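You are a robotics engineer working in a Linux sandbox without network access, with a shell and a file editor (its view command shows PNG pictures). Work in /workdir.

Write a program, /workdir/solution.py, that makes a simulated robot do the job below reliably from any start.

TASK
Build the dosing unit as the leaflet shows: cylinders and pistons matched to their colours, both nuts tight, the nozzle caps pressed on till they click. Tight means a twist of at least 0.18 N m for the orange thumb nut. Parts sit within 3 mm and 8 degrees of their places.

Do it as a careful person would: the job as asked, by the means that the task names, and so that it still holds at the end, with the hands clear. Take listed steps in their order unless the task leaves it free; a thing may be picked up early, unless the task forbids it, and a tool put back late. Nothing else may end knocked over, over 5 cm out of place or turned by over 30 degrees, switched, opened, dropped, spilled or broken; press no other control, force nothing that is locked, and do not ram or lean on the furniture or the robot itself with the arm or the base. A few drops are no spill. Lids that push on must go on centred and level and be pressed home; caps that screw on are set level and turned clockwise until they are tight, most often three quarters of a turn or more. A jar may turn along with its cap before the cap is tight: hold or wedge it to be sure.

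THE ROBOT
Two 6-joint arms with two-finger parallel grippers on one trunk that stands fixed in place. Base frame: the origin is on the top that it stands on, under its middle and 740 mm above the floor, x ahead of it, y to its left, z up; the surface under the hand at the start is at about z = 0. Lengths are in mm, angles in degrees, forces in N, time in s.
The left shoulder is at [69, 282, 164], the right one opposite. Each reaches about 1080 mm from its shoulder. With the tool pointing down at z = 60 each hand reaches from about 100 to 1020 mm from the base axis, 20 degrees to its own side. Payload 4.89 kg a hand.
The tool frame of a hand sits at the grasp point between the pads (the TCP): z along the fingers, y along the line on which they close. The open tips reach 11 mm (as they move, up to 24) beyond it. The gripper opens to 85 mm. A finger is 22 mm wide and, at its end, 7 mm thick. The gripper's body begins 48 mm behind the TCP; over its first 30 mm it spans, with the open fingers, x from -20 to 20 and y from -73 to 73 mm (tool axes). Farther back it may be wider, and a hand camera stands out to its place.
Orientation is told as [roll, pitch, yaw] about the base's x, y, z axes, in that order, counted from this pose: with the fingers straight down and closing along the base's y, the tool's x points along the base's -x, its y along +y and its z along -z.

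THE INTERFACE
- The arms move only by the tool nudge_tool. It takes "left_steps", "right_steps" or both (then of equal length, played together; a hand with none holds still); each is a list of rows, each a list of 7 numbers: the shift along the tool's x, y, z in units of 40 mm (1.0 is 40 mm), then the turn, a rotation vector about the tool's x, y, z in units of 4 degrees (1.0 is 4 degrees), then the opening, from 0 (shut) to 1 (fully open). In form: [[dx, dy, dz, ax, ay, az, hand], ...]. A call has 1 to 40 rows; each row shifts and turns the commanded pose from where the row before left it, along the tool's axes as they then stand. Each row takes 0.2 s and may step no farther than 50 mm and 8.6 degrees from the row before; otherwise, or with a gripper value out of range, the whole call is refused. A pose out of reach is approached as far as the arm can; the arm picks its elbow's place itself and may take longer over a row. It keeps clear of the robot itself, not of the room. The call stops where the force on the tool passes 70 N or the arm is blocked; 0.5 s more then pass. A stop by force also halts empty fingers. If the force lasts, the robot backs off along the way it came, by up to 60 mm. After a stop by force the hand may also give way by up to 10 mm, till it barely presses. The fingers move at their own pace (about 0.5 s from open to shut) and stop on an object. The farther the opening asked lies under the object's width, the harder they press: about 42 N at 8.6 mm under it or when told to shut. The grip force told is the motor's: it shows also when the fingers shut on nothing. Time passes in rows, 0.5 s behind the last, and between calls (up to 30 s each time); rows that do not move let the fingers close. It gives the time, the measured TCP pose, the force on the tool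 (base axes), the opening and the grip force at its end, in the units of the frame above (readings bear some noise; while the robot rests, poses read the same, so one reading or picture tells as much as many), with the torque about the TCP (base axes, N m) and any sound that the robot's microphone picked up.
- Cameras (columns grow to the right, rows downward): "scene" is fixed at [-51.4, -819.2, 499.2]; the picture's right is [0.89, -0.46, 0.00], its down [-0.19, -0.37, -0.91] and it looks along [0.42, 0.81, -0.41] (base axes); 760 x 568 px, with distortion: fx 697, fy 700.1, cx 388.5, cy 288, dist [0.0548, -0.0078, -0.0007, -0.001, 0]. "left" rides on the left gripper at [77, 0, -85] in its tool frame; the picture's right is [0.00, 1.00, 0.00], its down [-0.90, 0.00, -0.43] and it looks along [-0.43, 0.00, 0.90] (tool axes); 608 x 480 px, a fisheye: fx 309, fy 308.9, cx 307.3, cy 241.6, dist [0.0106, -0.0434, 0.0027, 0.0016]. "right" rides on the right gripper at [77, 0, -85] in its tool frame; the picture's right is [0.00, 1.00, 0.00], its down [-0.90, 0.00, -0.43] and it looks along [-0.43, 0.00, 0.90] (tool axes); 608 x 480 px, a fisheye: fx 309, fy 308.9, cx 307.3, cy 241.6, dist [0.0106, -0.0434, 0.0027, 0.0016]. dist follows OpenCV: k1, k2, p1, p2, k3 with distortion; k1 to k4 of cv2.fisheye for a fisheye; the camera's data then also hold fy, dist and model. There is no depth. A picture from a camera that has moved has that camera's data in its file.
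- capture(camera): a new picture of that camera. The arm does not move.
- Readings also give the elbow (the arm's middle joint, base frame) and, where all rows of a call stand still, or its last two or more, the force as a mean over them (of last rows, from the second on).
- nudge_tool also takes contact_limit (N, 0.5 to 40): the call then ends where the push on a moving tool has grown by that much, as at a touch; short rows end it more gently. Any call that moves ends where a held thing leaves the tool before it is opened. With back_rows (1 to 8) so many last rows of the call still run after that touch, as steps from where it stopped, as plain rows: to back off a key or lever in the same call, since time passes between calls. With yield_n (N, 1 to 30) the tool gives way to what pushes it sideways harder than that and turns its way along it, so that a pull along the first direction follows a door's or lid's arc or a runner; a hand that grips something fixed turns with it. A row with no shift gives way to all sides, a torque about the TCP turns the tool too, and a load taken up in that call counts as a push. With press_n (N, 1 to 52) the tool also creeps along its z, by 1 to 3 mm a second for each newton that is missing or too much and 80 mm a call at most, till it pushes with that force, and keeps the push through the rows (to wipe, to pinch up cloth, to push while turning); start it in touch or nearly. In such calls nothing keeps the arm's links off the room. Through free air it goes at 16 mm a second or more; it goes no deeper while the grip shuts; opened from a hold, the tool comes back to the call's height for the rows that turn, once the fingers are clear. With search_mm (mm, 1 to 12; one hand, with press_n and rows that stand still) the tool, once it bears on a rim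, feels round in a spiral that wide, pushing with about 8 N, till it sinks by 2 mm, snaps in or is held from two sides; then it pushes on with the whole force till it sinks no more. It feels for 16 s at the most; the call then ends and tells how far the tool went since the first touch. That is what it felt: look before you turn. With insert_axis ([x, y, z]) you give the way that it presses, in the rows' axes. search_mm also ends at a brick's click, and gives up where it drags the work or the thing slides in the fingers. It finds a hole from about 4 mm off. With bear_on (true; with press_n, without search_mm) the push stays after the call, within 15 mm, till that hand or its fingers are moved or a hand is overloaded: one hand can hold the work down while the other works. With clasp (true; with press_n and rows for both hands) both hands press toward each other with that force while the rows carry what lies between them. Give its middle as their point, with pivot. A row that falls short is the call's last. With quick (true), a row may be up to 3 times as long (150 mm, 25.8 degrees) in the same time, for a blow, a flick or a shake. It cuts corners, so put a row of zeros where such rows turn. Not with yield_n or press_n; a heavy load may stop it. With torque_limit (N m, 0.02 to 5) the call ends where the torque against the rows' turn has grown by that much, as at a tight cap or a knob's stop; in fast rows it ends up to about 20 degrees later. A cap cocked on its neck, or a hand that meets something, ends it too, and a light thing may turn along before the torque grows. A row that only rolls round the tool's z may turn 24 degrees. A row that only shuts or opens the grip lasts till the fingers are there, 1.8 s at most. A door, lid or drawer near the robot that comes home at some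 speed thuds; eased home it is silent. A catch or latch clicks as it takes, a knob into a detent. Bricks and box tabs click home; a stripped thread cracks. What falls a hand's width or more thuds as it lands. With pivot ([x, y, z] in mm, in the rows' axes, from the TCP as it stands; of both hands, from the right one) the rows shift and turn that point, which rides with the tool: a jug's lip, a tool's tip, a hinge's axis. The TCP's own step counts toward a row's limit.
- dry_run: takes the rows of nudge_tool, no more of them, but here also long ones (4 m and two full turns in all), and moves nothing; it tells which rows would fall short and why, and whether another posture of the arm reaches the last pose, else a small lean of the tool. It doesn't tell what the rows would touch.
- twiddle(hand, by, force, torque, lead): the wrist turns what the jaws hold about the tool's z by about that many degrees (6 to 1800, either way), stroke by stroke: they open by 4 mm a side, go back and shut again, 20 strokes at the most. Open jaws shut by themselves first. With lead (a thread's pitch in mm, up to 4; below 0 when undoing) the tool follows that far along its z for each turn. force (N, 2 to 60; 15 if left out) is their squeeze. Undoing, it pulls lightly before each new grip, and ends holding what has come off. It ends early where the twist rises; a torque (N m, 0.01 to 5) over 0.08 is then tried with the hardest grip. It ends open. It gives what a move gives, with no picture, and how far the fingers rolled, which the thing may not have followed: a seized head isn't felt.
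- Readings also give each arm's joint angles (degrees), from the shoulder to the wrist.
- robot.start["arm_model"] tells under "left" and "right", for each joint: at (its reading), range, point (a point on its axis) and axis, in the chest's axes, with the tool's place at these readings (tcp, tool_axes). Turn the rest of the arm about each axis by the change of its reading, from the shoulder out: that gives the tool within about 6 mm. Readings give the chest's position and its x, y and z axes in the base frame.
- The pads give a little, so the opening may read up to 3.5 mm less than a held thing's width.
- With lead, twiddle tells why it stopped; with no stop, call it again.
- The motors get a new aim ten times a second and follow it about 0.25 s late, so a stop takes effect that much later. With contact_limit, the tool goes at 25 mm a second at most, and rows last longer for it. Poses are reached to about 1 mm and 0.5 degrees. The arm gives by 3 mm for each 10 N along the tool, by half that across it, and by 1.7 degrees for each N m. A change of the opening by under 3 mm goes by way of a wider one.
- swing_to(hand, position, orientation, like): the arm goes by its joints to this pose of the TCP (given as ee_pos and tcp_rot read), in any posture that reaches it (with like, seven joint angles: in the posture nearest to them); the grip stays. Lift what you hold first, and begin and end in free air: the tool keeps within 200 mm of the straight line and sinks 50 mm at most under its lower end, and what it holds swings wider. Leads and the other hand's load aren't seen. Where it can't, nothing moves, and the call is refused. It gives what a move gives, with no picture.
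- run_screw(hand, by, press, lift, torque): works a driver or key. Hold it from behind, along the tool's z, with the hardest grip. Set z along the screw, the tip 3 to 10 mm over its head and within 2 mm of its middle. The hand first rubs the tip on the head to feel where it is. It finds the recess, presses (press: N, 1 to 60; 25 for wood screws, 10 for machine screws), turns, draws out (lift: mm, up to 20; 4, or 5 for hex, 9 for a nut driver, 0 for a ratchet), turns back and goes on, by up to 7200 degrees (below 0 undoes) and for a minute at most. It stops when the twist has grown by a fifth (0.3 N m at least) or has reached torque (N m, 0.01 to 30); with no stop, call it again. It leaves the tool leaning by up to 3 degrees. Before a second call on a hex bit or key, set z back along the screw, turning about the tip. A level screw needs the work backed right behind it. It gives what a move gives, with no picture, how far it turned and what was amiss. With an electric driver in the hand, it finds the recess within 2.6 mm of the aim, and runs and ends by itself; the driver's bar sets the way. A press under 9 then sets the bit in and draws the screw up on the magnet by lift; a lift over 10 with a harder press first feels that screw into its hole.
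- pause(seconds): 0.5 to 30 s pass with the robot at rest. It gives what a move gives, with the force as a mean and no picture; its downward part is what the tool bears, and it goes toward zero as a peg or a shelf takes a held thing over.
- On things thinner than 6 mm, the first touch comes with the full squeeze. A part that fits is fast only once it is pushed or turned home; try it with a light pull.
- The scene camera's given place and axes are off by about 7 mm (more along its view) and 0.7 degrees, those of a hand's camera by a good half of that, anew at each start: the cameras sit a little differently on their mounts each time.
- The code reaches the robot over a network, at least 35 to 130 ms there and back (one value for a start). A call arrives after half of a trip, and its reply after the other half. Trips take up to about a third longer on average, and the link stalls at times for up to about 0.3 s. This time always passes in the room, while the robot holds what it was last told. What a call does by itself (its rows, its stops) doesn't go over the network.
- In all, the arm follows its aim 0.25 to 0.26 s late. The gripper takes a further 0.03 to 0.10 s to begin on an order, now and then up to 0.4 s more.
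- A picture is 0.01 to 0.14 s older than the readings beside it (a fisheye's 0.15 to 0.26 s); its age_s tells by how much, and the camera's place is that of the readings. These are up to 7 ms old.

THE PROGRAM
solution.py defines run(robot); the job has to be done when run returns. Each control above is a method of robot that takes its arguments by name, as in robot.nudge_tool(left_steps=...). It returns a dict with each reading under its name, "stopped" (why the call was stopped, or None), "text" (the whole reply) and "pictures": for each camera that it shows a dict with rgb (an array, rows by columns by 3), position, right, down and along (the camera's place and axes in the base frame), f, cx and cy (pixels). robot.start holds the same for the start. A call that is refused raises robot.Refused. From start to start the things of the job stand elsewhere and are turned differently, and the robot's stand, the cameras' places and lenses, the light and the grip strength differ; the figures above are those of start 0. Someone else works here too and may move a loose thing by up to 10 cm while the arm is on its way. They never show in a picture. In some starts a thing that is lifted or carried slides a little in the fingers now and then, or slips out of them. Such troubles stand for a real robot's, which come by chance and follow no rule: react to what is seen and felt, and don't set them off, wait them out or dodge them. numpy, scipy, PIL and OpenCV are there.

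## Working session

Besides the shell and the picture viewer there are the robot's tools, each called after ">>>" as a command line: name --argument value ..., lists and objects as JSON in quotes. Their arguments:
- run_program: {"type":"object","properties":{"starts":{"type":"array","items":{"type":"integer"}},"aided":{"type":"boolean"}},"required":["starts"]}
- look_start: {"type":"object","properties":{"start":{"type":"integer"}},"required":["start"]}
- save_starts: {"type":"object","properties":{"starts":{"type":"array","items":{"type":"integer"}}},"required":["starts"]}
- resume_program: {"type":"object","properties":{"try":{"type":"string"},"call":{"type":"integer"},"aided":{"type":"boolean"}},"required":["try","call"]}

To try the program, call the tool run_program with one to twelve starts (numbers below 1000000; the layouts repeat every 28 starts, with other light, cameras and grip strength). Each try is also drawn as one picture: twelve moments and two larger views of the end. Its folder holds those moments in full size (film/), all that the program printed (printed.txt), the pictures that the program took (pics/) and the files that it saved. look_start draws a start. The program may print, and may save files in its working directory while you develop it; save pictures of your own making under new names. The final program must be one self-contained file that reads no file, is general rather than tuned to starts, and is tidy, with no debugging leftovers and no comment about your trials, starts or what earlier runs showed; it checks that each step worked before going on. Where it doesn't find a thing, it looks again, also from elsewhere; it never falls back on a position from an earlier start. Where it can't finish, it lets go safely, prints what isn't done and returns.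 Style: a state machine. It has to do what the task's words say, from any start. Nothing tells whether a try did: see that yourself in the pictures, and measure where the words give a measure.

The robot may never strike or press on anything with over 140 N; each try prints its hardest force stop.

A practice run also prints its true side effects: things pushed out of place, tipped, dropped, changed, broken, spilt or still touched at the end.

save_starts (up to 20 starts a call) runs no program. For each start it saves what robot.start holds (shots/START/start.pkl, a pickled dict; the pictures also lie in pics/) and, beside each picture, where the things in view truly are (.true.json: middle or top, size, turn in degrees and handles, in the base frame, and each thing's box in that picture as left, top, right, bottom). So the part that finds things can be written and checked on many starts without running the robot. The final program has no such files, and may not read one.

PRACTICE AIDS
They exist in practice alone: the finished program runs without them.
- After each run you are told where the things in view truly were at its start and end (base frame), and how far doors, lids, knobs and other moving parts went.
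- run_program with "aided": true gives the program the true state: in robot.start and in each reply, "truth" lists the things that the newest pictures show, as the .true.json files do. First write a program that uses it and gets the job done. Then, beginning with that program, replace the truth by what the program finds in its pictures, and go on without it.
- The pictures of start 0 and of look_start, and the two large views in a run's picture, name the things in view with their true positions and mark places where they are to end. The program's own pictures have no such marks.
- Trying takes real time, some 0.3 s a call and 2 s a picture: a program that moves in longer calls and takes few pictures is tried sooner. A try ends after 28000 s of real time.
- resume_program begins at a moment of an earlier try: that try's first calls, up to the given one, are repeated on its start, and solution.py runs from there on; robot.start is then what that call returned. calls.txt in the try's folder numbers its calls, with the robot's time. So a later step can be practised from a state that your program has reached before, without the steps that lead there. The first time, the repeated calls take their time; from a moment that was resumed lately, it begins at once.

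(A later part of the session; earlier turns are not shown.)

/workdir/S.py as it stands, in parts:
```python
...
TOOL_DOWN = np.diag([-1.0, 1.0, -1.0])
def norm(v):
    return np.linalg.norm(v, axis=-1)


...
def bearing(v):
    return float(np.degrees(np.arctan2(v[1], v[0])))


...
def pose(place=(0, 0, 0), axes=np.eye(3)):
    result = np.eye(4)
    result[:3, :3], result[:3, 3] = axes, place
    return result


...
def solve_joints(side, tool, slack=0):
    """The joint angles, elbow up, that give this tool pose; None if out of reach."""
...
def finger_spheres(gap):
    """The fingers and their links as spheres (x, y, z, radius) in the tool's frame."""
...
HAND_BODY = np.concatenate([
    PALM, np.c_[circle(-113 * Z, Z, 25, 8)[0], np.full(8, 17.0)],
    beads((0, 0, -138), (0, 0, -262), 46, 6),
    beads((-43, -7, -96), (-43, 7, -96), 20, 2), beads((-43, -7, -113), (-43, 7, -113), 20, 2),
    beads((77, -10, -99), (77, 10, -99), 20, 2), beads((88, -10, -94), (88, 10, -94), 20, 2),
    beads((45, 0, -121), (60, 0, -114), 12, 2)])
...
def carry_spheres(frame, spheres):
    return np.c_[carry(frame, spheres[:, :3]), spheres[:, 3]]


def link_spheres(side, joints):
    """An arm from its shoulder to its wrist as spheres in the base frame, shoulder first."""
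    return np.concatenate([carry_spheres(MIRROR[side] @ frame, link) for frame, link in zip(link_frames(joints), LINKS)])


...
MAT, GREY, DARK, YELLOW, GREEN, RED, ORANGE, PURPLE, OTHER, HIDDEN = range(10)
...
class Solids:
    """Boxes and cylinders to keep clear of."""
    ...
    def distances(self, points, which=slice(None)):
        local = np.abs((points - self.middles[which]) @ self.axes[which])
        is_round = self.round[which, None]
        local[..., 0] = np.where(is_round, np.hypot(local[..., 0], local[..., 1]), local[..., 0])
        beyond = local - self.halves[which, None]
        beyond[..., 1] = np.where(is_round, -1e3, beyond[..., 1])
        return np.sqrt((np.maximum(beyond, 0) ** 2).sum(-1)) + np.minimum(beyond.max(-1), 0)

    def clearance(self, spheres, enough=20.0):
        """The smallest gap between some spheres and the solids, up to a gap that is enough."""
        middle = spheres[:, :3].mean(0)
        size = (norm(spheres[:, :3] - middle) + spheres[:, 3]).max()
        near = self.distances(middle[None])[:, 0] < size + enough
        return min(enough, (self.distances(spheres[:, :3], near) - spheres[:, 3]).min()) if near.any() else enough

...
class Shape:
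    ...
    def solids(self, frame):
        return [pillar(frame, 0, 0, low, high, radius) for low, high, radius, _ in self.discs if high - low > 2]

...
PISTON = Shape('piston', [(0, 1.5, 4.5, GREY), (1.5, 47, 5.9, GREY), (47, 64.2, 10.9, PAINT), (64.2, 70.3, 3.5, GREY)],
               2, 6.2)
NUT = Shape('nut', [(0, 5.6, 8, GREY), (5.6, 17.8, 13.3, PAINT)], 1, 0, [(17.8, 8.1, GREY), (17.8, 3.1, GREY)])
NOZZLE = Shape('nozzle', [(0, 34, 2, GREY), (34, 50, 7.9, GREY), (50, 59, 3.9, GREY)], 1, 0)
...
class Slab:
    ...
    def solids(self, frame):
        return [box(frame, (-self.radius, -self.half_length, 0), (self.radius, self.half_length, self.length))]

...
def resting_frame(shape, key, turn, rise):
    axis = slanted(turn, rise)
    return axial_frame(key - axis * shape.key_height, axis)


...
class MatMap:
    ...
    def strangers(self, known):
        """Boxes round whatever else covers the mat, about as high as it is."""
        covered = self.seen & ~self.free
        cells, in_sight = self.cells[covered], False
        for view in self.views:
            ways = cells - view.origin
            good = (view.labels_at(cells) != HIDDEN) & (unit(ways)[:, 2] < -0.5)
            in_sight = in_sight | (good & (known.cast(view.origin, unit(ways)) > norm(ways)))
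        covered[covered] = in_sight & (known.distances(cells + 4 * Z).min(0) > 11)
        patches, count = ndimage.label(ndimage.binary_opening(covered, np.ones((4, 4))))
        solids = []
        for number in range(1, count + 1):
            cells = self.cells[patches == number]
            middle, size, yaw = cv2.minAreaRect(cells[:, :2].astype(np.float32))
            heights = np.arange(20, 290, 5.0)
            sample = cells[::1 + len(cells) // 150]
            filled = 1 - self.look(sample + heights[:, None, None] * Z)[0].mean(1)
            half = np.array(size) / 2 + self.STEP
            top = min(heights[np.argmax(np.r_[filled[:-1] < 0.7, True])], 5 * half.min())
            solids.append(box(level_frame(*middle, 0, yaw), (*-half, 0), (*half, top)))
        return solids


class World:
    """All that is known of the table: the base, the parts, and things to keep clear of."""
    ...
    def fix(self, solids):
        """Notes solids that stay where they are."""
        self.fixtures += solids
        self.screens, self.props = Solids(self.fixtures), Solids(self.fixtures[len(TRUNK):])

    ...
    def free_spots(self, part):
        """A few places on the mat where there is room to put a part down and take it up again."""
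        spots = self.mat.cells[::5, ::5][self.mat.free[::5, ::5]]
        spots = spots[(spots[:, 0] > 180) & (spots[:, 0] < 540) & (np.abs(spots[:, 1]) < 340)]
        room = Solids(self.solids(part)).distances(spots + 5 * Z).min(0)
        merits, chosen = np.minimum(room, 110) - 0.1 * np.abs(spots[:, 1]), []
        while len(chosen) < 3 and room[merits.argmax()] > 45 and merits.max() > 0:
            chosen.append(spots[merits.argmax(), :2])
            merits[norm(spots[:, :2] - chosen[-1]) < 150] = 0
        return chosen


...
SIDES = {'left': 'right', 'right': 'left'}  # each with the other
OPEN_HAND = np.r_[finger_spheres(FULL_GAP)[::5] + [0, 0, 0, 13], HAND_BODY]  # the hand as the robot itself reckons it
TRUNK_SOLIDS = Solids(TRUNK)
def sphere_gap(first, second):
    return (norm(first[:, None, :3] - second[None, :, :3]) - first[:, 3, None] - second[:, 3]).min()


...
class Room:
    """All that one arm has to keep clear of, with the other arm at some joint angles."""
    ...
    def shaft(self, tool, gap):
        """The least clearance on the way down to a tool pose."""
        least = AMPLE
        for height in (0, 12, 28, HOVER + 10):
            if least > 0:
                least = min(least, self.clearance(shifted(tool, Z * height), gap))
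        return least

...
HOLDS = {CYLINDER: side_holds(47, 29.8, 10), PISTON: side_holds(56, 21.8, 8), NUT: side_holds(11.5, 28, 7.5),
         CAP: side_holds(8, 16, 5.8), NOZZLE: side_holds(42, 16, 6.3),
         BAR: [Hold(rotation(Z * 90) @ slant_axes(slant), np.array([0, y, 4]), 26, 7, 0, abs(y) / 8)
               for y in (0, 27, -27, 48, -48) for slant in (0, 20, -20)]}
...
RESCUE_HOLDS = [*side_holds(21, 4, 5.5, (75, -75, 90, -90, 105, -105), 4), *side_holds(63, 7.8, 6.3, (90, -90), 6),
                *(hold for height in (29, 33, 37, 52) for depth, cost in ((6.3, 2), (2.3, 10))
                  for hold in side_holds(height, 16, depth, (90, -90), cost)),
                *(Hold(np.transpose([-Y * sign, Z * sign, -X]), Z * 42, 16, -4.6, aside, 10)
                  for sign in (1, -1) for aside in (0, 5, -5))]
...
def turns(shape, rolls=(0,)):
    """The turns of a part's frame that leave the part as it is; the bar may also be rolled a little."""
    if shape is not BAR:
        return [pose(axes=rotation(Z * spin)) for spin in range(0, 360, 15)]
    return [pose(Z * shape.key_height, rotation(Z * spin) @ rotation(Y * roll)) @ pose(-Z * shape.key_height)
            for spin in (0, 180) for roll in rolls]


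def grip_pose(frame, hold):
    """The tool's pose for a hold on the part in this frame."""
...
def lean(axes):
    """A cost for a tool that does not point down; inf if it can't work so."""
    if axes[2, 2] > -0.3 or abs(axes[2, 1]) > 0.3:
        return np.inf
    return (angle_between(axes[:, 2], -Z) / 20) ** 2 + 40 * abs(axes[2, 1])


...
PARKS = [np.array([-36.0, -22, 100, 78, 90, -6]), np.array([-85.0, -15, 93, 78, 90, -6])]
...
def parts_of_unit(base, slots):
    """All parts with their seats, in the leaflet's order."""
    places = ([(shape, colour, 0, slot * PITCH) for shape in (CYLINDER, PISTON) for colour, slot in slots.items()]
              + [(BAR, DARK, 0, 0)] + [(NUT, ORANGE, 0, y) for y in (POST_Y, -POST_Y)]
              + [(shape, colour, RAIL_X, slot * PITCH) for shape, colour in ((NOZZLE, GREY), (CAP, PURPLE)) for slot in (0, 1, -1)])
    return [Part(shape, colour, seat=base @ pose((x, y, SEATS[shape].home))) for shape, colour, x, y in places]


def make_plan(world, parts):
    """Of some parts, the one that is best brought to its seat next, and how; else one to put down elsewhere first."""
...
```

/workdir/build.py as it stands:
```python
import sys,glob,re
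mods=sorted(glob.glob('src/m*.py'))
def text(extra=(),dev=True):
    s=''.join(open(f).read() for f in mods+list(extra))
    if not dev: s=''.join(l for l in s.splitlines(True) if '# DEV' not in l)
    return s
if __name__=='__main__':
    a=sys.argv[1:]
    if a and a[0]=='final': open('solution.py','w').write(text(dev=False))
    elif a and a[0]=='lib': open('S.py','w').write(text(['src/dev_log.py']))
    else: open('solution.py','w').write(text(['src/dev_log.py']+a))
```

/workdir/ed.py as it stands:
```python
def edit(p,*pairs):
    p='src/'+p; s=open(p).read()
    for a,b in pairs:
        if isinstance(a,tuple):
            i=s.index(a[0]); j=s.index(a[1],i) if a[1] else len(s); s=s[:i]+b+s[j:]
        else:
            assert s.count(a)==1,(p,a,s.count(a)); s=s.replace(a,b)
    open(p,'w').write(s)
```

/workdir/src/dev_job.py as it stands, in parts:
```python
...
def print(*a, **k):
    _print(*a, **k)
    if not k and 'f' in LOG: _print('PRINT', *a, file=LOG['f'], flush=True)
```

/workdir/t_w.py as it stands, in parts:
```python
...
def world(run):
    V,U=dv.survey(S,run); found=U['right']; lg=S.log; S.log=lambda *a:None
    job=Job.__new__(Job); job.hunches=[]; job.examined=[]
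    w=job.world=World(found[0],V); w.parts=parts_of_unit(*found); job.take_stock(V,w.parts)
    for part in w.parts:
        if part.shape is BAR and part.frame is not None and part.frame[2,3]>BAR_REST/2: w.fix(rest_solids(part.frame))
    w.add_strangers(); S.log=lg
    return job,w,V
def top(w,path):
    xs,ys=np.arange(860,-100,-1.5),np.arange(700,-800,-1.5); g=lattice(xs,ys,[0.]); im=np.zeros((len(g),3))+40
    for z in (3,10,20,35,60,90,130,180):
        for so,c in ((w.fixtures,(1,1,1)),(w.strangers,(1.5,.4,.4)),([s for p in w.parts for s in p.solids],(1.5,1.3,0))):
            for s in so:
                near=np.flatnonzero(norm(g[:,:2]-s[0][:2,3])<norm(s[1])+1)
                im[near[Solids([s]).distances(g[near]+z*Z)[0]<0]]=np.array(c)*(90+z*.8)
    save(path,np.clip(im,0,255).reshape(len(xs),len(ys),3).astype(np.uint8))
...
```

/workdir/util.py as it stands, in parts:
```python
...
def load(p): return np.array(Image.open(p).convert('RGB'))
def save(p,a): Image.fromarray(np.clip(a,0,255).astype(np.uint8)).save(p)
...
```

```bash
cd /workdir && python3 - <<'E'
from ed import edit
edit('m3_shapes.py',("    def clearance(self, spheres, enough=20.0):",
'''    def nearest(self, points):
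        """Each of many points' distance from the nearest solid."""
        return np.concatenate([self.distances(some).min(0) for some in np.array_split(points, 1 + len(points) // 1000)])

    def clearance(self, spheres, enough=20.0):'''))
edit('m5_world.py',("known.distances(cells + 4 * Z).min(0)","known.nearest(cells + 4 * Z)"),("Solids(self.solids(part)).distances(spots + 5 * Z).min(0)","Solids(self.solids(part)).nearest(spots + 5 * Z)"))
E
python3 build.py lib; rm /tmp/holds.pkl; cat > t_r.py <<'E'
import t_w,S,sys,json,pickle,os,glob
from S import *
def state(run,call=10**9):
    "the world as it was at a picture of a run"
    f=f'/tmp/w_{run}.pkl'
    if not os.path.exists(f):
        job,w,V=t_w.world(run); w.mat.views=None
        pickle.dump((w.base,w.fixtures,w.strangers,w.wall,w.mat,[(p.colour,p.seat) for p in w.parts]),open(f,'wb'))
    w=World.__new__(World); w.base,w.fixtures,w.strangers,w.wall,w.mat,cs=pickle.load(open(f,'rb'))
    w.parts=parts_of_unit(w.base,{YELLOW:-1,GREEN:0,RED:1})
    m=[m for m in map(json.loads,open(f'runs/{run}/meta.jsonl')) if m['call']<=call and 'parts' in m][-1]
    for p,(fr,s),(c,seat) in zip(w.parts,m['parts'],cs):
        p.frame=None if fr is None else np.array(fr); p.colour,p.seat=c,seat
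        p.seated=s or (fr is not None and norm(p.frame[:3,3]-seat[:3,3])<3)
        if p.seated: w.fixtures+=p.solids
    w.fix([]); return w,m
def show(p):
    if p is None: return print('   no plan')
    h=p.hold; print('  ',p.part,p.side,f'c{p.cost:.0f} slant',round(np.degrees(np.arctan2(h.axes[2,0],-h.axes[2,2]))),'w',h.width,'d',h.depth,f'g{p.pick_gap-h.width:.0f}/{p.place_gap-h.width:.0f} lift {p.lift} to',p.target.frame[:3,3],p.target.frame[:3,2])
E
cat > x.py <<'E'
from t_r import *
w,m=state('018_start2809'); p=[p for p in w.loose if p.shape is NOZZLE][0]; print(p.key,p.axis); t_w.top(w,'v/w1.png')
for s in w.strangers+w.fixtures[-80:]:
    d=Solids([s]).clearance(carry_spheres(p.frame,p.shape.spheres),60)
    if d<60: print(s[0][:3,3].round(),s[1].round(),round(bearing(s[0][:3,0])),round(d,1))
print(w.free_spots(p)); show(make_plan(w,[p]))
w,m=state('018_start2810'); p=[p for p in w.loose if p.shape is NUT][0]; p.frame=resting_frame(NUT,np.array([384.4,149.6,6.1]),0,-90); print(w.free_spots(p)); show(make_plan(w,[p])); t_w.top(w,'v/w2.png')
from util import *
save('v/w.png',np.hstack([load('v/w1.png')[100:,100:900],load('v/w2.png')[100:,100:900]]))
E
python3 x.py
```

```text
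[ 274.77 -355.32    7.9 ] [-0.74  0.67  0.  ]
[ 278. -424.   10.] [12. 10. 10.] 90 31.6
[ 358. -416.   10.] [ 8.  8. 10.] 90 50.6
[ 334. -291.   14.] [42. 70. 14.] -3 1.9
[array([315., 185.]), array([450., 260.]), array([195., 275.])]
   no plan
[array([360., 185.]), array([195., 200.]), array([495., 260.])]
   no plan
```

View /workdir/v/w.png

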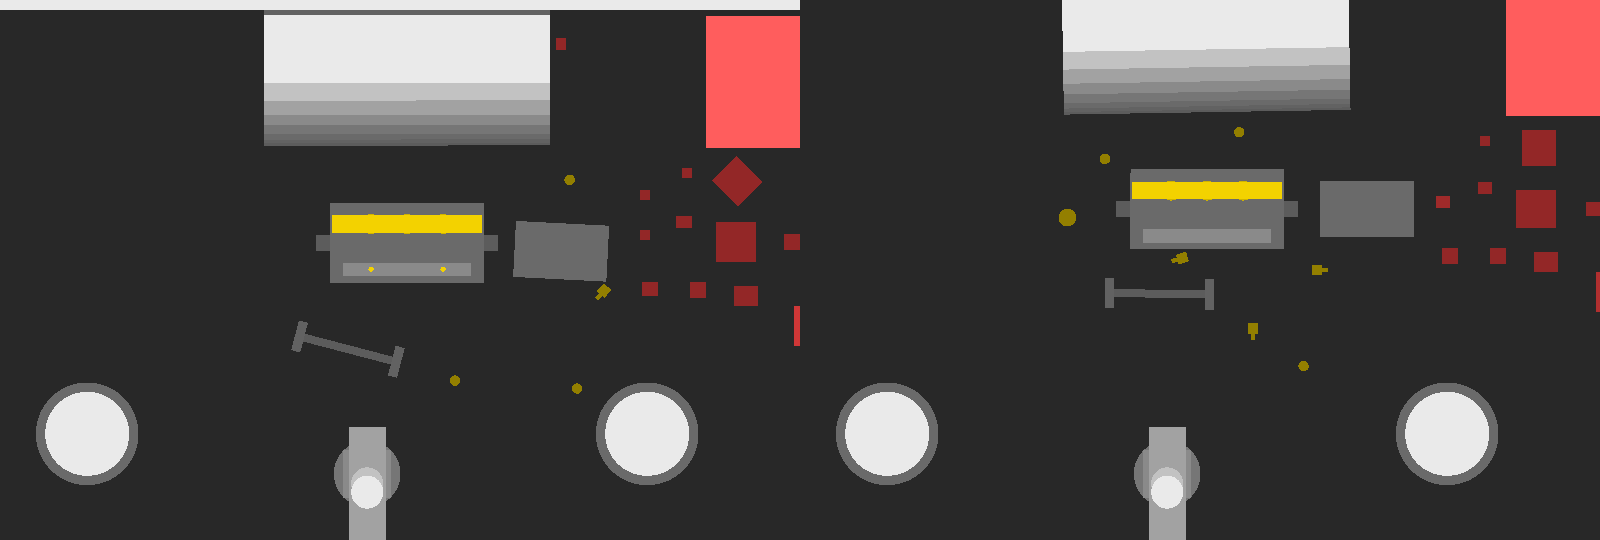

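```bash
cd /workdir && cat >> t_r.py <<'E'
def why(room,tool,gap):
    j=solve_joints(room.side,tool)
    if j is None: return 'reach'
    f,b=carry_spheres(tool,finger_spheres(round(gap))),carry_spheres(tool,HAND_BODY); l=link_spheres(room.side,j); hand=carry_spheres(tool,OPEN_HAND)
    h=[(s[:,2]-s[:,3]).min() for s in (f,b,l)]
    d=dict(fz=8*(h[0]-.7),bz=h[1]-10,lz=h[2]-15,f=room.solids.clearance(f),b=room.solids.clearance(b,23)-3,l=room.solids.clearance(l[6:],28)-8,trunk=3*TRUNK_SOLIDS.clearance(hand),up=3*(sphere_gap(hand,l[:14])-13),fore=3*(sphere_gap(hand,l[14:19])-25),wr=3*(sphere_gap(l[22:],l[:10])-18),other=3*(sphere_gap(np.r_[hand,l[6:]],room.other)-26))
    return {k:round(float(v),1) for k,v in d.items() if v<8}
def holds(w,p,H,park=0):
    for h in H:
        for side in SIDES:
            room=Room(side,w.solids(p),PARKS[park]); o=[]
            for t in turns(p.shape):
                T=grip_pose(p.frame@t,h)
                if np.isfinite(lean(T[:3,:3])): o.append((room.shaft(T,h.width+5)-lean(T[:3,:3])/3,T))
            if o:
                c,T=max(o,key=lambda x:x[0]); print(side,'slant',round(np.degrees(np.arctan2(h.axes[2,0],-h.axes[2,2]))),'at',h.point[2],'d',h.depth,round(room.shaft(T,h.width+5),1),why(room,T,h.width+5))
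E
cat > x.py <<'E'
from t_r import *
w,m=state('018_start2809'); p=[p for p in w.loose if p.shape is NOZZLE][0]; holds(w,p,RESCUE_HOLDS[:12])
w,m=state('018_start2810'); p=[p for p in w.loose if p.shape is NUT][0]; p.frame=resting_frame(NUT,np.array([384.4,149.6,6.1]),0,-90); holds(w,p,HOLDS[NUT])
E
python3 x.py
```

```text
left slant 75 at 21.0 d 5.5 -9.0 {'f': -9.0, 'other': -109.3}
right slant 75 at 21.0 d 5.5 -8.3 {'fz': -8.3, 'f': -10.6, 'wr': -0.9}
left slant -75 at 21.0 d 5.5 -9.0 {'f': -9.0, 'other': -109.3}
right slant -75 at 21.0 d 5.5 -8.3 {'fz': -8.3, 'f': -10.6, 'wr': -0.9}
left slant 90 at 21.0 d 5.5 -8.4 {'f': -8.4, 'other': -87.5}
right slant 90 at 21.0 d 5.5 -10.5 {'fz': -10.5, 'f': -11.3}
left slant -90 at 21.0 d 5.5 -8.4 {'f': -8.4, 'other': -12.4}
right slant -90 at 21.0 d 5.5 -10.5 {'fz': -10.5, 'f': -11.3}
left slant 105 at 21.0 d 5.5 -7.6 {'f': -7.6, 'other': -26.7}
right slant 105 at 21.0 d 5.5 -7.6 {'f': -7.6}
left slant -105 at 21.0 d 5.5 -7.6 {'f': -7.6}
right slant -105 at 21.0 d 5.5 -7.6 {'f': -7.6}
left slant 90 at 63.0 d 6.3 -19.8 {'fz': -19.8, 'other': -202.4}
right slant 90 at 63.0 d 6.3 -19.8 {'fz': -19.8, 'f': 2.9}
left slant -90 at 63.0 d 6.3 -19.8 {'fz': -19.8, 'f': 2.9, 'other': -38.5}
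right slant -90 at 63.0 d 6.3 -19.8 {'fz': -19.8, 'f': 2.9}
left slant 90 at 29.0 d 6.3 -12.8 {'f': -12.8, 'other': -104.8}
right slant 90 at 29.0 d 6.3 -26.7 {'fz': -26.7, 'f': -14.5}
left slant -90 at 29.0 d 6.3 -12.8 {'f': -12.8, 'other': -22.7}
right slant -90 at 29.0 d 6.3 -26.7 {'fz': -26.7, 'f': -14.5}
left slant 90 at 29.0 d 2.3 -12.8 {'f': -12.8, 'other': -110.9}
right slant 90 at 29.0 d 2.3 -14.7 {'fz': 4.2, 'f': -14.7}
left slant -90 at 29.0 d 2.3 -12.8 {'f': -12.8, 'other': -18.2}
right slant -90 at 29.0 d 2.3 -14.7 {'fz': 4.2, 'f': -14.7}
left slant 115 at 11.5 d 7.5 -48.3 {'bz': -48.3, 'f': 1.5, 'b': -35.0, 'l': 2.2}
right slant 115 at 11.5 d 7.5 -48.3 {'bz': -48.3, 'b': -64.2, 'l': -63.8}
left slant -115 at 11.5 d 7.5 -6.7 {'bz': -6.7}
right slant -115 at 11.5 d 7.5 -6.7 {'bz': -6.7, 'l': -67.6}
left slant 135 at 11.5 d 7.5 0.5 {'bz': 0.5}
right slant 135 at 11.5 d 7.5 0.5 {'bz': 0.5, 'b': 7.1}
left slant -135 at 11.5 d 7.5 15.4 {}
right slant -135 at 11.5 d 7.5 15.4 {}
left slant 155 at 11.5 d 7.5 14.3 {}
right slant 155 at 11.5 d 7.5 14.3 {}
left slant -155 at 11.5 d 7.5 14.3 {}
right slant -155 at 11.5 d 7.5 14.3 {}
left slant 180 at 11.5 d 7.5 11.1 {}
right slant 180 at 11.5 d 7.5 11.1 {}
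```

```bash
cd /workdir && cat > x.py <<'E'
from t_r import *
w,m=state('018_start2812',136); p=[p for p in w.loose if p.shape is PISTON][0]; print(p.key)
room=Room('right',w.solids(p),PARKS[0])
for l in open('runs/018_start2812/moves.txt'):
    a=l.split(' ',6)
    if a[1]=='grasp' and int(a[0])>136 and a[4]=='2':
        import re
        v=[eval(x) for x in re.findall(r'\[[^\]]*\]',l)]; T=pose(v[0],Rotation.from_euler('xyz',v[1],degrees=True).as_matrix()@TOOL_DOWN)
        j=solve_joints('right',T); L=link_spheres('right',j); hand=carry_spheres(T,OPEN_HAND)
        d=norm(hand[:,None,:3]-L[None,:19,:3])-hand[:,3,None]-L[:19,3]; i=np.unravel_index(d.argmin(),d.shape)
        dt=TRUNK_SOLIDS.distances(hand[:,:3])-hand[:,3]; k=np.unravel_index(dt.argmin(),dt.shape)
        print(v[0],v[1],j.round(),'trunk',dt.min().round(1),k,OPEN_HAND[k[1]].round(),'links',d.min().round(1),i,OPEN_HAND[i[0]].round(),'wr',round(sphere_gap(L[22:],L[:10])-18,1))
holds(w,p,HOLDS[PISTON][:16])
E
python3 x.py; cat src/dev_probe.py; grep -c . runs/016*/log.txt; grep -h "short" runs/016*/*.txt | cut -c1-300 | head -3
```

```text
[ 154.91 -353.76   55.6 ]
[161.8, -346.1, 102.9] [-0.1, 64.9, 44.8] [ 19.   2. 137.  76. 114. -12.] trunk 41.7 (np.int64(5), np.int64(10)) [ 8. 46.  3. 17.] links 26.2 (np.int64(10), np.int64(0)) [ 8. 46.  3. 17.] wr 131.2
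[161.6, -347.8, 86.4] [-0.1, 64.9, 44.8] [ 18.   4. 138.  80. 114. -12.] trunk 40.1 (np.int64(5), np.int64(10)) [ 8. 46.  3. 17.] links 34.4 (np.int64(10), np.int64(0)) [ 8. 46.  3. 17.] wr 124.5
[162.1, -346.0, 83.0] [-0.3, 64.9, 44.7] [ 19.   5. 138.  81. 114. -12.] trunk 41.8 (np.int64(5), np.int64(10)) [ 8. 46.  3. 17.] links 37.7 (np.int64(10), np.int64(0)) [ 8. 46.  3. 17.] wr 124.5
[161.0, -347.6, 86.7] [-0.2, 64.9, 44.9] [ 19.   4. 138.  80. 114. -12.] trunk 39.8 (np.int64(5), np.int64(10)) [ 8. 46.  3. 17.] links 33.9 (np.int64(10), np.int64(0)) [ 8. 46.  3. 17.] wr 124.3
[161.4, -345.6, 83.5] [0.3, 65.1, 45.4] [ 19.   5. 138.  80. 114. -12.] trunk 41.7 (np.int64(5), np.int64(10)) [ 8. 46.  3. 17.] links 37.0 (np.int64(10), np.int64(0)) [ 8. 46.  3. 17.] wr 124.8
[160.9, -346.1, 102.9] [0.1, 64.9, 44.9] [ 19.   2. 137.  76. 113. -12.] trunk 41.2 (np.int64(5), np.int64(10)) [ 8. 46.  3. 17.] links 25.5 (np.int64(10), np.int64(0)) [ 8. 46.  3. 17.] wr 130.8
[162.6, -347.8, 84.1] [0.1, 64.9, 44.9] [ 18.   4. 138.  80. 114. -12.] trunk 40.7 (np.int64(5), np.int64(10)) [ 8. 46.  3. 17.] links 36.4 (np.int64(10), np.int64(0)) [ 8. 46.  3. 17.] wr 124.2
[160.4, -346.2, 85.9] [0.7, 64.9, 45.6] [ 19.   4. 138.  80. 113. -12.] trunk 40.8 (np.int64(5), np.int64(10)) [ 8. 46.  3. 17.] links 34.5 (np.int64(10), np.int64(0)) [ 8. 46.  3. 17.] wr 124.5
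left slant 0 at 56.0 d 8 -0.4 {'f': -0.4, 'b': -7.4, 'trunk': -46.6, 'other': -290.6}
right slant 0 at 56.0 d 8 -inf reach
left slant 15 at 56.0 d 8 -0.5 {'b': -0.5, 'trunk': -10.2, 'other': -301.8}
right slant 15 at 56.0 d 8 -5.3 {'b': -5.3, 'trunk': -6.8, 'up': -223.5}
left slant -15 at 56.0 d 8 -7.7 {'f': -7.7, 'b': -30.2, 'trunk': -81.7, 'other': -328.9}
right slant -15 at 56.0 d 8 -168.0 {'up': -168.0}
left slant 25 at 56.0 d 8 -0.9 {'b': -0.9, 'trunk': 6.2, 'other': -307.8}
right slant 25 at 56.0 d 8 -0.9 {'b': -0.9, 'trunk': 6.2, 'up': -95.2}
left slant -25 at 56.0 d 8 -5.4 {'f': -5.4, 'trunk': -89.2, 'other': -355.9}
right slant -25 at 56.0 d 8 -18.4 {'l': -18.4, 'trunk': -16.9, 'up': -182.2}
left slant 35 at 56.0 d 8 -15.3 {'f': -15.3, 'trunk': -103.8, 'other': -269.3}
right slant 35 at 56.0 d 8 -8.6 {'up': -8.6}
left slant -35 at 56.0 d 8 -15.3 {'f': -15.3, 'trunk': -115.2, 'other': -293.1}
right slant -35 at 56.0 d 8 -5.8 {'up': -5.8}
left slant 45 at 56.0 d 8 -10.0 {'f': -10.0, 'trunk': -90.3, 'other': -236.3}
right slant 45 at 56.0 d 8 -0.9 {}
left slant -45 at 56.0 d 8 -10.0 {'f': -10.0, 'trunk': -109.5, 'other': -304.6}
right slant -45 at 56.0 d 8 -3.5 {}
left slant 55 at 56.0 d 8 -4.9 {'f': -4.9, 'l': -2.6, 'trunk': -76.8, 'other': -256.6}
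right slant 55 at 56.0 d 8 -0.3 {}
left slant -55 at 56.0 d 8 -4.9 {'f': -4.9, 'l': -2.6, 'trunk': -101.2, 'other': -258.6}
right slant -55 at 56.0 d 8 1.7 {}
left slant 65 at 56.0 d 8 -2.0 {'lz': 0.3, 'f': -2.0, 'l': -29.5, 'trunk': -73.7, 'other': -246.5}
right slant 65 at 56.0 d 8 8.7 {}
left slant -65 at 56.0 d 8 -2.0 {'bz': -2.0, 'lz': 0.3, 'f': -2.0, 'l': -29.5, 'trunk': -93.6, 'other': -205.6}
right slant -65 at 56.0 d 8 -2.0 {'bz': -2.0}


def run(robot):
    import pickle
    readings = dict(robot.start); arms = {s: Arm(robot, s, readings) for s in SIDES}
    for arm in arms.values():
        arm.rise(400 - arm.tool[2, 3]); arm.swing(tool_pose(arm.side, PARKS[0]))
    rng = np.random.default_rng(1); out = []; t0 = time.time()
    for park in PARKS:
        arms['left'].swing(tool_pose('left', park))
        arm = arms['right']; other = Solids(arm_solids('left', park)); trunk = Solids(TRUNK)
        first = solve_joints('right', arm.tool, slack=4); n = 0
        while n < (420 if park is PARKS[0] else 180) and time.time() - t0 < 1500:
            near = rng.random() < 0.55
            place = rng.uniform((-40, -600, 25), (330, 100, 200)) if near else rng.uniform((30, -100, 25), (600, 520, 200))
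            T = pose(place, rotation(Z * rng.uniform(-180, 180)) @ rotation(Y * rng.uniform(-65, 65)) @ TOOL_DOWN)
            j = solve_joints('right', T)
            if j is None: continue
            L = link_spheres('right', j); body = carry_spheres(T, HAND_BODY); fing = carry_spheres(T, finger_spheres(40)); alls = np.r_[L[8:], body, fing]
            g = min(trunk.clearance(alls, 200), other.clearance(alls, 200) - 40, sphere_gap(np.r_[body, fing[::12]], L[:19]) - 10)
            if not -25 < g < 45: continue
            up = solve_joints('right', shifted(T, Z * 170))
            if up is None: continue
            J = [first + s * (up - first) for s in np.linspace(0, 1, 13)[1:]] + [up + s * (j - up) for s in np.linspace(0, 1, 15)[1:]]
            P = [tool_pose('right', q) for q in J]; gap = rng.choice([22., 30, 44, 85])
            steps = [inverse(a) @ b for a, b in zip([arm.tool] + P, P)]
            rows = [np.r_[s[:3, 3] / 40, rotation_vector(s[:3, :3]) / 4, gap / 85].tolist() for s in steps]
            t = time.time()
            try: r = robot.dry_run(right_steps=rows)
            except robot.Refused as e: r = dict(text='REFUSED ' + str(e))
            r.pop('truth', None); out.append(dict(park=park, J=np.array(J), gap=gap, reply=r, dt=time.time() - t)); n += 1
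            if n % 20 == 0: pickle.dump(out, open('probe.pkl', 'wb'))
    pickle.dump(out, open('probe.pkl', 'wb')); print(len(out), time.time() - t0, robot.pause(seconds=0.5)['t'])grep: runs/016*/log.txt: No such file or directory
```

```bash
cd /workdir && ls && wc -l src/*.py && cat src/m7_planning.py
```

```text
S.py
bases.pkl
build.py
cal007.npy
cal007_0.npy
cal007_10.npy
cal007_m1.npy
cal007_m2.npy
cal_new.pkl
dv.py
ed.py
fake.py
geo.py
lay.py
lib0.py
old
pics
runs
shots
solution.py
src
start0
t7.py
t_a.py
t_b.py
t_c.py
t_c2.py
t_c3.py
t_cal.py
t_cal2.py
t_cal3.py
t_d.py
t_f.py
t_g0.py
t_g1.py
t_g2.py
t_g3.py
t_h.py
t_h2.py
t_i.py
t_i2.py
t_i3.py
t_j.py
t_k.py
t_k2.py
t_m.py
t_mem.py
t_n.py
t_n2.py
t_p.py
t_q.py
t_q2.py
t_q2b.py
t_q3.py
t_q4.py
t_q5.py
t_q6.py
t_r.py
t_s.py
t_t.py
t_v.py
t_w.py
t_w2.py
t_z.py
t_z2.py
util.py
v
x.py
y.py
    27 src/dev_band.py
    49 src/dev_job.py
     9 src/dev_log.py
    33 src/dev_probe.py
    65 src/dev_survey.py
   188 src/m0_geometry.py
   115 src/m1_camera.py
   151 src/m2_edges.py
   234 src/m3_shapes.py
   304 src/m4_finding.py
   164 src/m5_world.py
   136 src/m6_arm.py
   265 src/m7_planning.py
   417 src/m8_job.py
  2157 total


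# ---------------------------------------------------------------- keeping clear

LEAST_CLEARANCE, AMPLE = 1.2, 20.0
HOVER = 50.0  # how far above a grip the hand waits and looks
SIDES = {'left': 'right', 'right': 'left'}  # each with the other
OPEN_HAND = np.r_[finger_spheres(FULL_GAP)[::5] + [0, 0, 0, 13], HAND_BODY]  # the hand as the robot itself reckons it
TRUNK_SOLIDS = Solids(TRUNK)


def sphere_gap(first, second):
    return (norm(first[:, None, :3] - second[None, :, :3]) - first[:, 3, None] - second[:, 3]).min()


def arm_spheres(side, joints):
    return np.r_[link_spheres(side, joints), carry_spheres(tool_pose(side, joints), OPEN_HAND)]


class Room:
    """All that one arm has to keep clear of, with the other arm at some joint angles."""

    def __init__(self, side, solids, other_joints):
        self.side, self.solids, self.other = side, Solids(solids), arm_spheres(SIDES[side], other_joints)

    def clearance(self, tool, gap, load=None):
        """How freely the arm stands with its tool here; load is what it holds, as spheres in the tool's frame."""
        joints = solve_joints(self.side, tool)
        if joints is None:
            return -np.inf
        fingers, body = carry_spheres(tool, finger_spheres(round(gap))), carry_spheres(tool, HAND_BODY)
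        links = link_spheres(self.side, joints)
        heights = [(spheres[:, 2] - spheres[:, 3]).min() for spheres in (fingers, body, links)]
        least = min(AMPLE, 8 * (heights[0] - 0.7), heights[1] - 10, heights[2] - 15)
        for spheres, reserve in ((fingers, 0), (body, 3), (links[6:], 8)):
            if least > 0:
                least = min(least, self.solids.clearance(spheres, AMPLE + reserve) - reserve)
        if load is not None:
            load = carry_spheres(tool, load)
            least = min(least, self.solids.clearance(load), (load[:, 2] - load[:, 3]).min(), sphere_gap(load, links[:14]))
        return min(least, 3 * self.leeway(tool, links)) if least > 0 or load is not None else least

    def leeway(self, tool, links):
        """How far the arm is from where the robot would stop it to keep clear of itself."""
        hand = carry_spheres(tool, OPEN_HAND)
        return min(TRUNK_SOLIDS.clearance(hand), sphere_gap(hand, links[:14]) - 13, sphere_gap(hand, links[14:19]) - 25,
                   sphere_gap(links[22:], links[:10]) - 18, sphere_gap(np.r_[hand, links[6:]], self.other) - 26)

    def shaft(self, tool, gap):
        """The least clearance on the way down to a tool pose."""
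        least = AMPLE
        for height in (0, 12, 28, HOVER + 10):
            if least > 0:
                least = min(least, self.clearance(shifted(tool, Z * height), gap))
        return least

    def route(self, start, goal, gap, load=None):
        """Joint angles by way of which the arm gets freely from one tool pose to another; None if there are none."""
        first, last = (solve_joints(self.side, tool, slack=4) for tool in (start, goal))
        if first is None or last is None:
            return None
        ends = [(tool[:3, 3], max(-30, self.clearance(tool, gap, load))) for tool in (start, goal)]

        def is_free(one, other):
            count = 2 + int(np.abs(other - one) @ [0.8, 0.8, 0.6, 0.35, 0.3, 0.15])
            for share in sorted(np.arange(1, count + 1) / count, key=lambda share: (share * 7.3) % 1):
                tool = tool_pose(self.side, one + share * (other - one))
                needed = min(AMPLE - 5, *(room - 1 + 0.1 * norm(tool[:3, 3] - place) for place, room in ends))
                if self.clearance(tool, gap, load) < needed:
                    return False
            return True

        def detours():
            yield []
            for height in (110, 150, 200, 260, 330, 400):
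                raised = [solve_joints(self.side, shifted(tool, Z * max(0, height - tool[2, 3]))) for tool in (start, goal)]
                if all(joints is not None for joints in raised):
                    yield raised
            random = np.random.default_rng(0)
            for _ in range(150):
                raised = [solve_joints(self.side, shifted(tool, Z * random.uniform(0, 200) + random.normal(0, 25, 3)))
                          for tool in (start, goal)]
                middle = first + random.uniform(0.2, 0.8) * (last - first) + random.normal([0, -10, -10, 0, 0, 0], 20)
                if all(joints is not None for joints in raised):
                    yield [raised[0], middle.clip(JOINT_LOW + 1, JOINT_HIGH - 1), raised[1]]

        for detour in detours():
            stations = [first, *detour, last]
            if all(is_free(*pair) for pair in zip(stations, stations[1:])):
                return stations
        return None


# ---------------------------------------------------------------- choosing a grip

# A hold: the tool's axes and the gripped point in the part's frame, how far the pads reach past that
# point, and how far it lies beside their middle. With a depth under 0 they end short of the point.
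Hold = collections.namedtuple('Hold', 'axes point width depth aside cost')
Seat = collections.namedtuple('Seat', 'mouth home drop push')
Target = collections.namedtuple('Target', 'frame mouth drop push')
Plan = collections.namedtuple('Plan', 'cost part side park hold turn pick_gap target place_gap lift')

PAD = lattice(np.linspace(-11, 11, 45), [0], np.linspace(-36, 0, 73))
SLANTS = [0] + [sign * slant for slant in (15, 25, 35, 45, 55, 65, 75, 90, 105, 115, 135, 155) for sign in (1, -1)] + [180]


def slant_axes(slant):
    """The axes of a tool that grips across a part's z and comes at this angle to it."""
    return rotation(-Y * slant) @ np.diag([1.0, -1, -1])


def side_holds(height, width, depth, slants=SLANTS, cost=0):
    return [Hold(slant_axes(slant), Z * height, width, depth, 0, cost) for slant in slants]


HOLDS = {CYLINDER: side_holds(47, 29.8, 10), PISTON: side_holds(56, 21.8, 8), NUT: side_holds(11.5, 28, 7.5),
         CAP: side_holds(8, 16, 5.8), NOZZLE: side_holds(42, 16, 6.3),
         BAR: [Hold(rotation(Z * 90) @ slant_axes(slant), np.array([0, y, 4]), 26, 7, 0, abs(y) / 8)
               for y in (0, 27, -27, 48, -48) for slant in (0, 20, -20)]}

# Holds that get a nozzle out of a corner: by its needle, its stub, an end or the top of its body, or lengthwise.
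RESCUE_HOLDS = [*side_holds(21, 4, 5.5, (75, -75, 90, -90, 105, -105), 4), *side_holds(63, 7.8, 6.3, (90, -90), 6),
                *(hold for height in (29, 33, 37, 52) for depth, cost in ((6.3, 2), (2.3, 10))
                  for hold in side_holds(height, 16, depth, (90, -90), cost)),
                *(Hold(np.transpose([-Y * sign, Z * sign, -X]), Z * 42, 16, -4.6, aside, 10)
                  for sign in (1, -1) for aside in (0, 5, -5))]

# The height of a part's lower end where it meets its place and when it is home, how far above
# that it may be let go, and the hardest push (N) on its way in.
SEATS = {CYLINDER: Seat(PLATE_TOP, 12, 4, 15), PISTON: Seat(68, 22, 12, 12), BAR: Seat(STUD_TOP, POST_TOP, 0, 18),
         NUT: Seat(STUD_TOP, 95, 0, 8), NOZZLE: Seat(RAIL_TOP, 32, 15, 14), CAP: Seat(91, 82.3, 0, 18)}


def turns(shape, rolls=(0,)):
    """The turns of a part's frame that leave the part as it is; the bar may also be rolled a little."""
    if shape is not BAR:
        return [pose(axes=rotation(Z * spin)) for spin in range(0, 360, 15)]
    return [pose(Z * shape.key_height, rotation(Z * spin) @ rotation(Y * roll)) @ pose(-Z * shape.key_height)
            for spin in (0, 180) for roll in rolls]


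def grip_pose(frame, hold):
    """The tool's pose for a hold on the part in this frame."""
    axes, point = frame[:3, :3] @ hold.axes, carry(frame, hold.point)
    on_pad = np.array([hold.aside, 0, -hold.depth])
    if hold.depth > 0:
        heights = PAD @ axes[2]
        misses = np.abs(heights - heights.min() - max(1, min(hold.depth, point[2] - 1.8)))
        on_pad = PAD[misses < misses.min() + 0.6].mean(0)
    return pose(point - axes @ (on_pad + Z * finger_reach(hold.width)), axes)


def lean(axes):
    """A cost for a tool that does not point down; inf if it can't work so."""
    if axes[2, 2] > -0.3 or abs(axes[2, 1]) > 0.3:
        return np.inf
    return (angle_between(axes[:, 2], -Z) / 20) ** 2 + 40 * abs(axes[2, 1])


def strain(side, tool):
    """A cost for joints near their ends; inf if out of reach."""
    joints = solve_joints(side, tool)
    if joints is None:
        return np.inf
    ends = np.minimum(joints - JOINT_LOW, JOINT_HIGH - joints)
    return abs(joints[5]) / 200 + np.maximum(0, 20 - ends).sum() / 10


def freest(room, options, width, margins, limit):
    """Of some options (cost, tool, ...), the one where open fingers work best, as (cost, gap, tool, ...)."""
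    best = None
    options = [(cost + strain(room.side, tool) + (margins[0] - margin) ** 2 / 2, width + 2 * margin, tool, *rest)
               for cost, tool, *rest in options if cost < limit for margin in margins]
    for cost, gap, tool, *rest in sorted(options, key=lambda option: option[0]):
        if cost + 0.3 > limit:
            break
        clearance = room.shaft(tool, gap)
        cost += max(0, 8 - clearance) ** 2 / 4
        if clearance > LEAST_CLEARANCE and cost < limit:
            limit, best = cost, (cost, gap, tool, *rest)
    return best


def plan_move(part, source, targets, holds, rooms, limit):
    """The best way to take a part from a frame to one of some targets; None if none costs less than limit.

    rooms holds (cost, park, room) for each arm and each place where the other arm may wait.
    """
    sources = [(turn, source @ turn) for turn in turns(part.shape, (0, 8, -8))]
    targets = [target._replace(frame=target.frame @ turn) for target in targets for turn in turns(part.shape)]
    options = []
    for hold in holds:
        picks = [(lean(frame[:3, :3] @ hold.axes), turn, frame) for turn, frame in sources]
        places = [(lean(target.frame[:3, :3] @ hold.axes), target) for target in targets]
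        least = [min(option[0] for option in group) for group in (picks, places)]
        options += [(cost + hold.cost + 15 * part.failed.count((room.side, id(hold))), least, park, room, hold, picks, places)
                    for cost, park, room in rooms]
    best = None
    for cost, least, park, room, hold, picks, places in sorted(options, key=lambda option: option[0] + sum(option[1])):
        if cost + sum(least) + 1 > limit:
            break
        picks = [(leaning, grip_pose(frame, hold), turn) for leaning, turn, frame in picks if leaning < limit]
        pick = freest(room, picks, hold.width, (7, 4, 2.5), limit - cost - least[1])
        if pick is None:
            continue
        pick_cost, pick_gap, tool, turn = pick
        held = inverse(source @ turn) @ tool
        places = [(leaning + lift / 3, shifted(target.frame @ held, Z * lift), target, lift)
                  for leaning, target in places for lift in np.arange(0, target.drop + 1, 3.0)]
        place = freest(room, places, hold.width, (4, 2.5), limit - cost - pick_cost)
        if place is not None:
            place_cost, place_gap, _, target, lift = place
            limit = cost + pick_cost + place_cost
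            best = Plan(limit, part, room.side, park, hold, turn, pick_gap, target, place_gap, lift)
    return best


def staging_targets(part, spot):
    """Ways to put a part down at a spot, from which it is a step nearer to standing upright."""
    shape = part.shape
    if shape is BAR:
        frames = [level_frame(*spot, 0, yaw) for yaw in (0, 45, 90, 135)]
    else:
        stands = part.axis[2] > (0.9 if shape in (NOZZLE, PISTON) else -0.5) and shape is not NOZZLE
        ways = [(0, 90)] if stands else [(turn, shape.lying) for turn in range(0, 360, 90)]
        frames = [resting_frame(shape, np.r_[spot, shape.rest_height(slanted(*way))], *way) for way in ways]
    return [Target(frame, frame[2, 3], 3 * (abs(frame[2, 2]) < 0.5), 4) for frame in frames]


PARKS = [np.array([-36.0, -22, 100, 78, 90, -6]), np.array([-85.0, -15, 93, 78, 90, -6])]
EASY, HARD = 12.0, 35.0  # costs of a plan


def parts_of_unit(base, slots):
    """All parts with their seats, in the leaflet's order."""
    places = ([(shape, colour, 0, slot * PITCH) for shape in (CYLINDER, PISTON) for colour, slot in slots.items()]
              + [(BAR, DARK, 0, 0)] + [(NUT, ORANGE, 0, y) for y in (POST_Y, -POST_Y)]
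              + [(shape, colour, RAIL_X, slot * PITCH) for shape, colour in ((NOZZLE, GREY), (CAP, PURPLE)) for slot in (0, 1, -1)])
    return [Part(shape, colour, seat=base @ pose((x, y, SEATS[shape].home))) for shape, colour, x, y in places]


def make_plan(world, parts):
    """Of some parts, the one that is best brought to its seat next, and how; else one to put down elsewhere first."""
    def rooms(part):
        return [(6 * number + norm(part.key - carry(MIRROR[side], ARM_FOOT)) / 200, park, Room(side, world.solids(part), park))
                for side in SIDES for number, park in enumerate(PARKS)]

    def direct(part, source, limit):
        seat, holds = SEATS[part.shape], HOLDS[part.shape]
        return plan_move(part, source, [Target(part.seat, seat.mouth, seat.drop, seat.push)],
                         holds[:1] if part.shape is NUT else holds, rooms(part), limit)

    best = None
    for part in parts:
        if (best is None or best.cost > EASY) and (part.shape is BAR or is_steady(part.shape, part.rise)):
            best = direct(part, part.frame, best.cost - 2 if best else 2 * HARD) or best
    for part in parts:
        if best is None or best.cost > HARD:
            targets = [target for spot in world.free_spots(part) for target in staging_targets(part, spot)]
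            targets = [target for target in targets if direct(part, target.frame, HARD - 10)] or targets * (best is None)
            staging = plan_move(part, part.frame, targets, HOLDS[part.shape] + RESCUE_HOLDS * (part.shape is NOZZLE),
                                rooms(part), best.cost - 20 if best else 3 * HARD) if targets else None
            if staging:
                return staging
    return best
```

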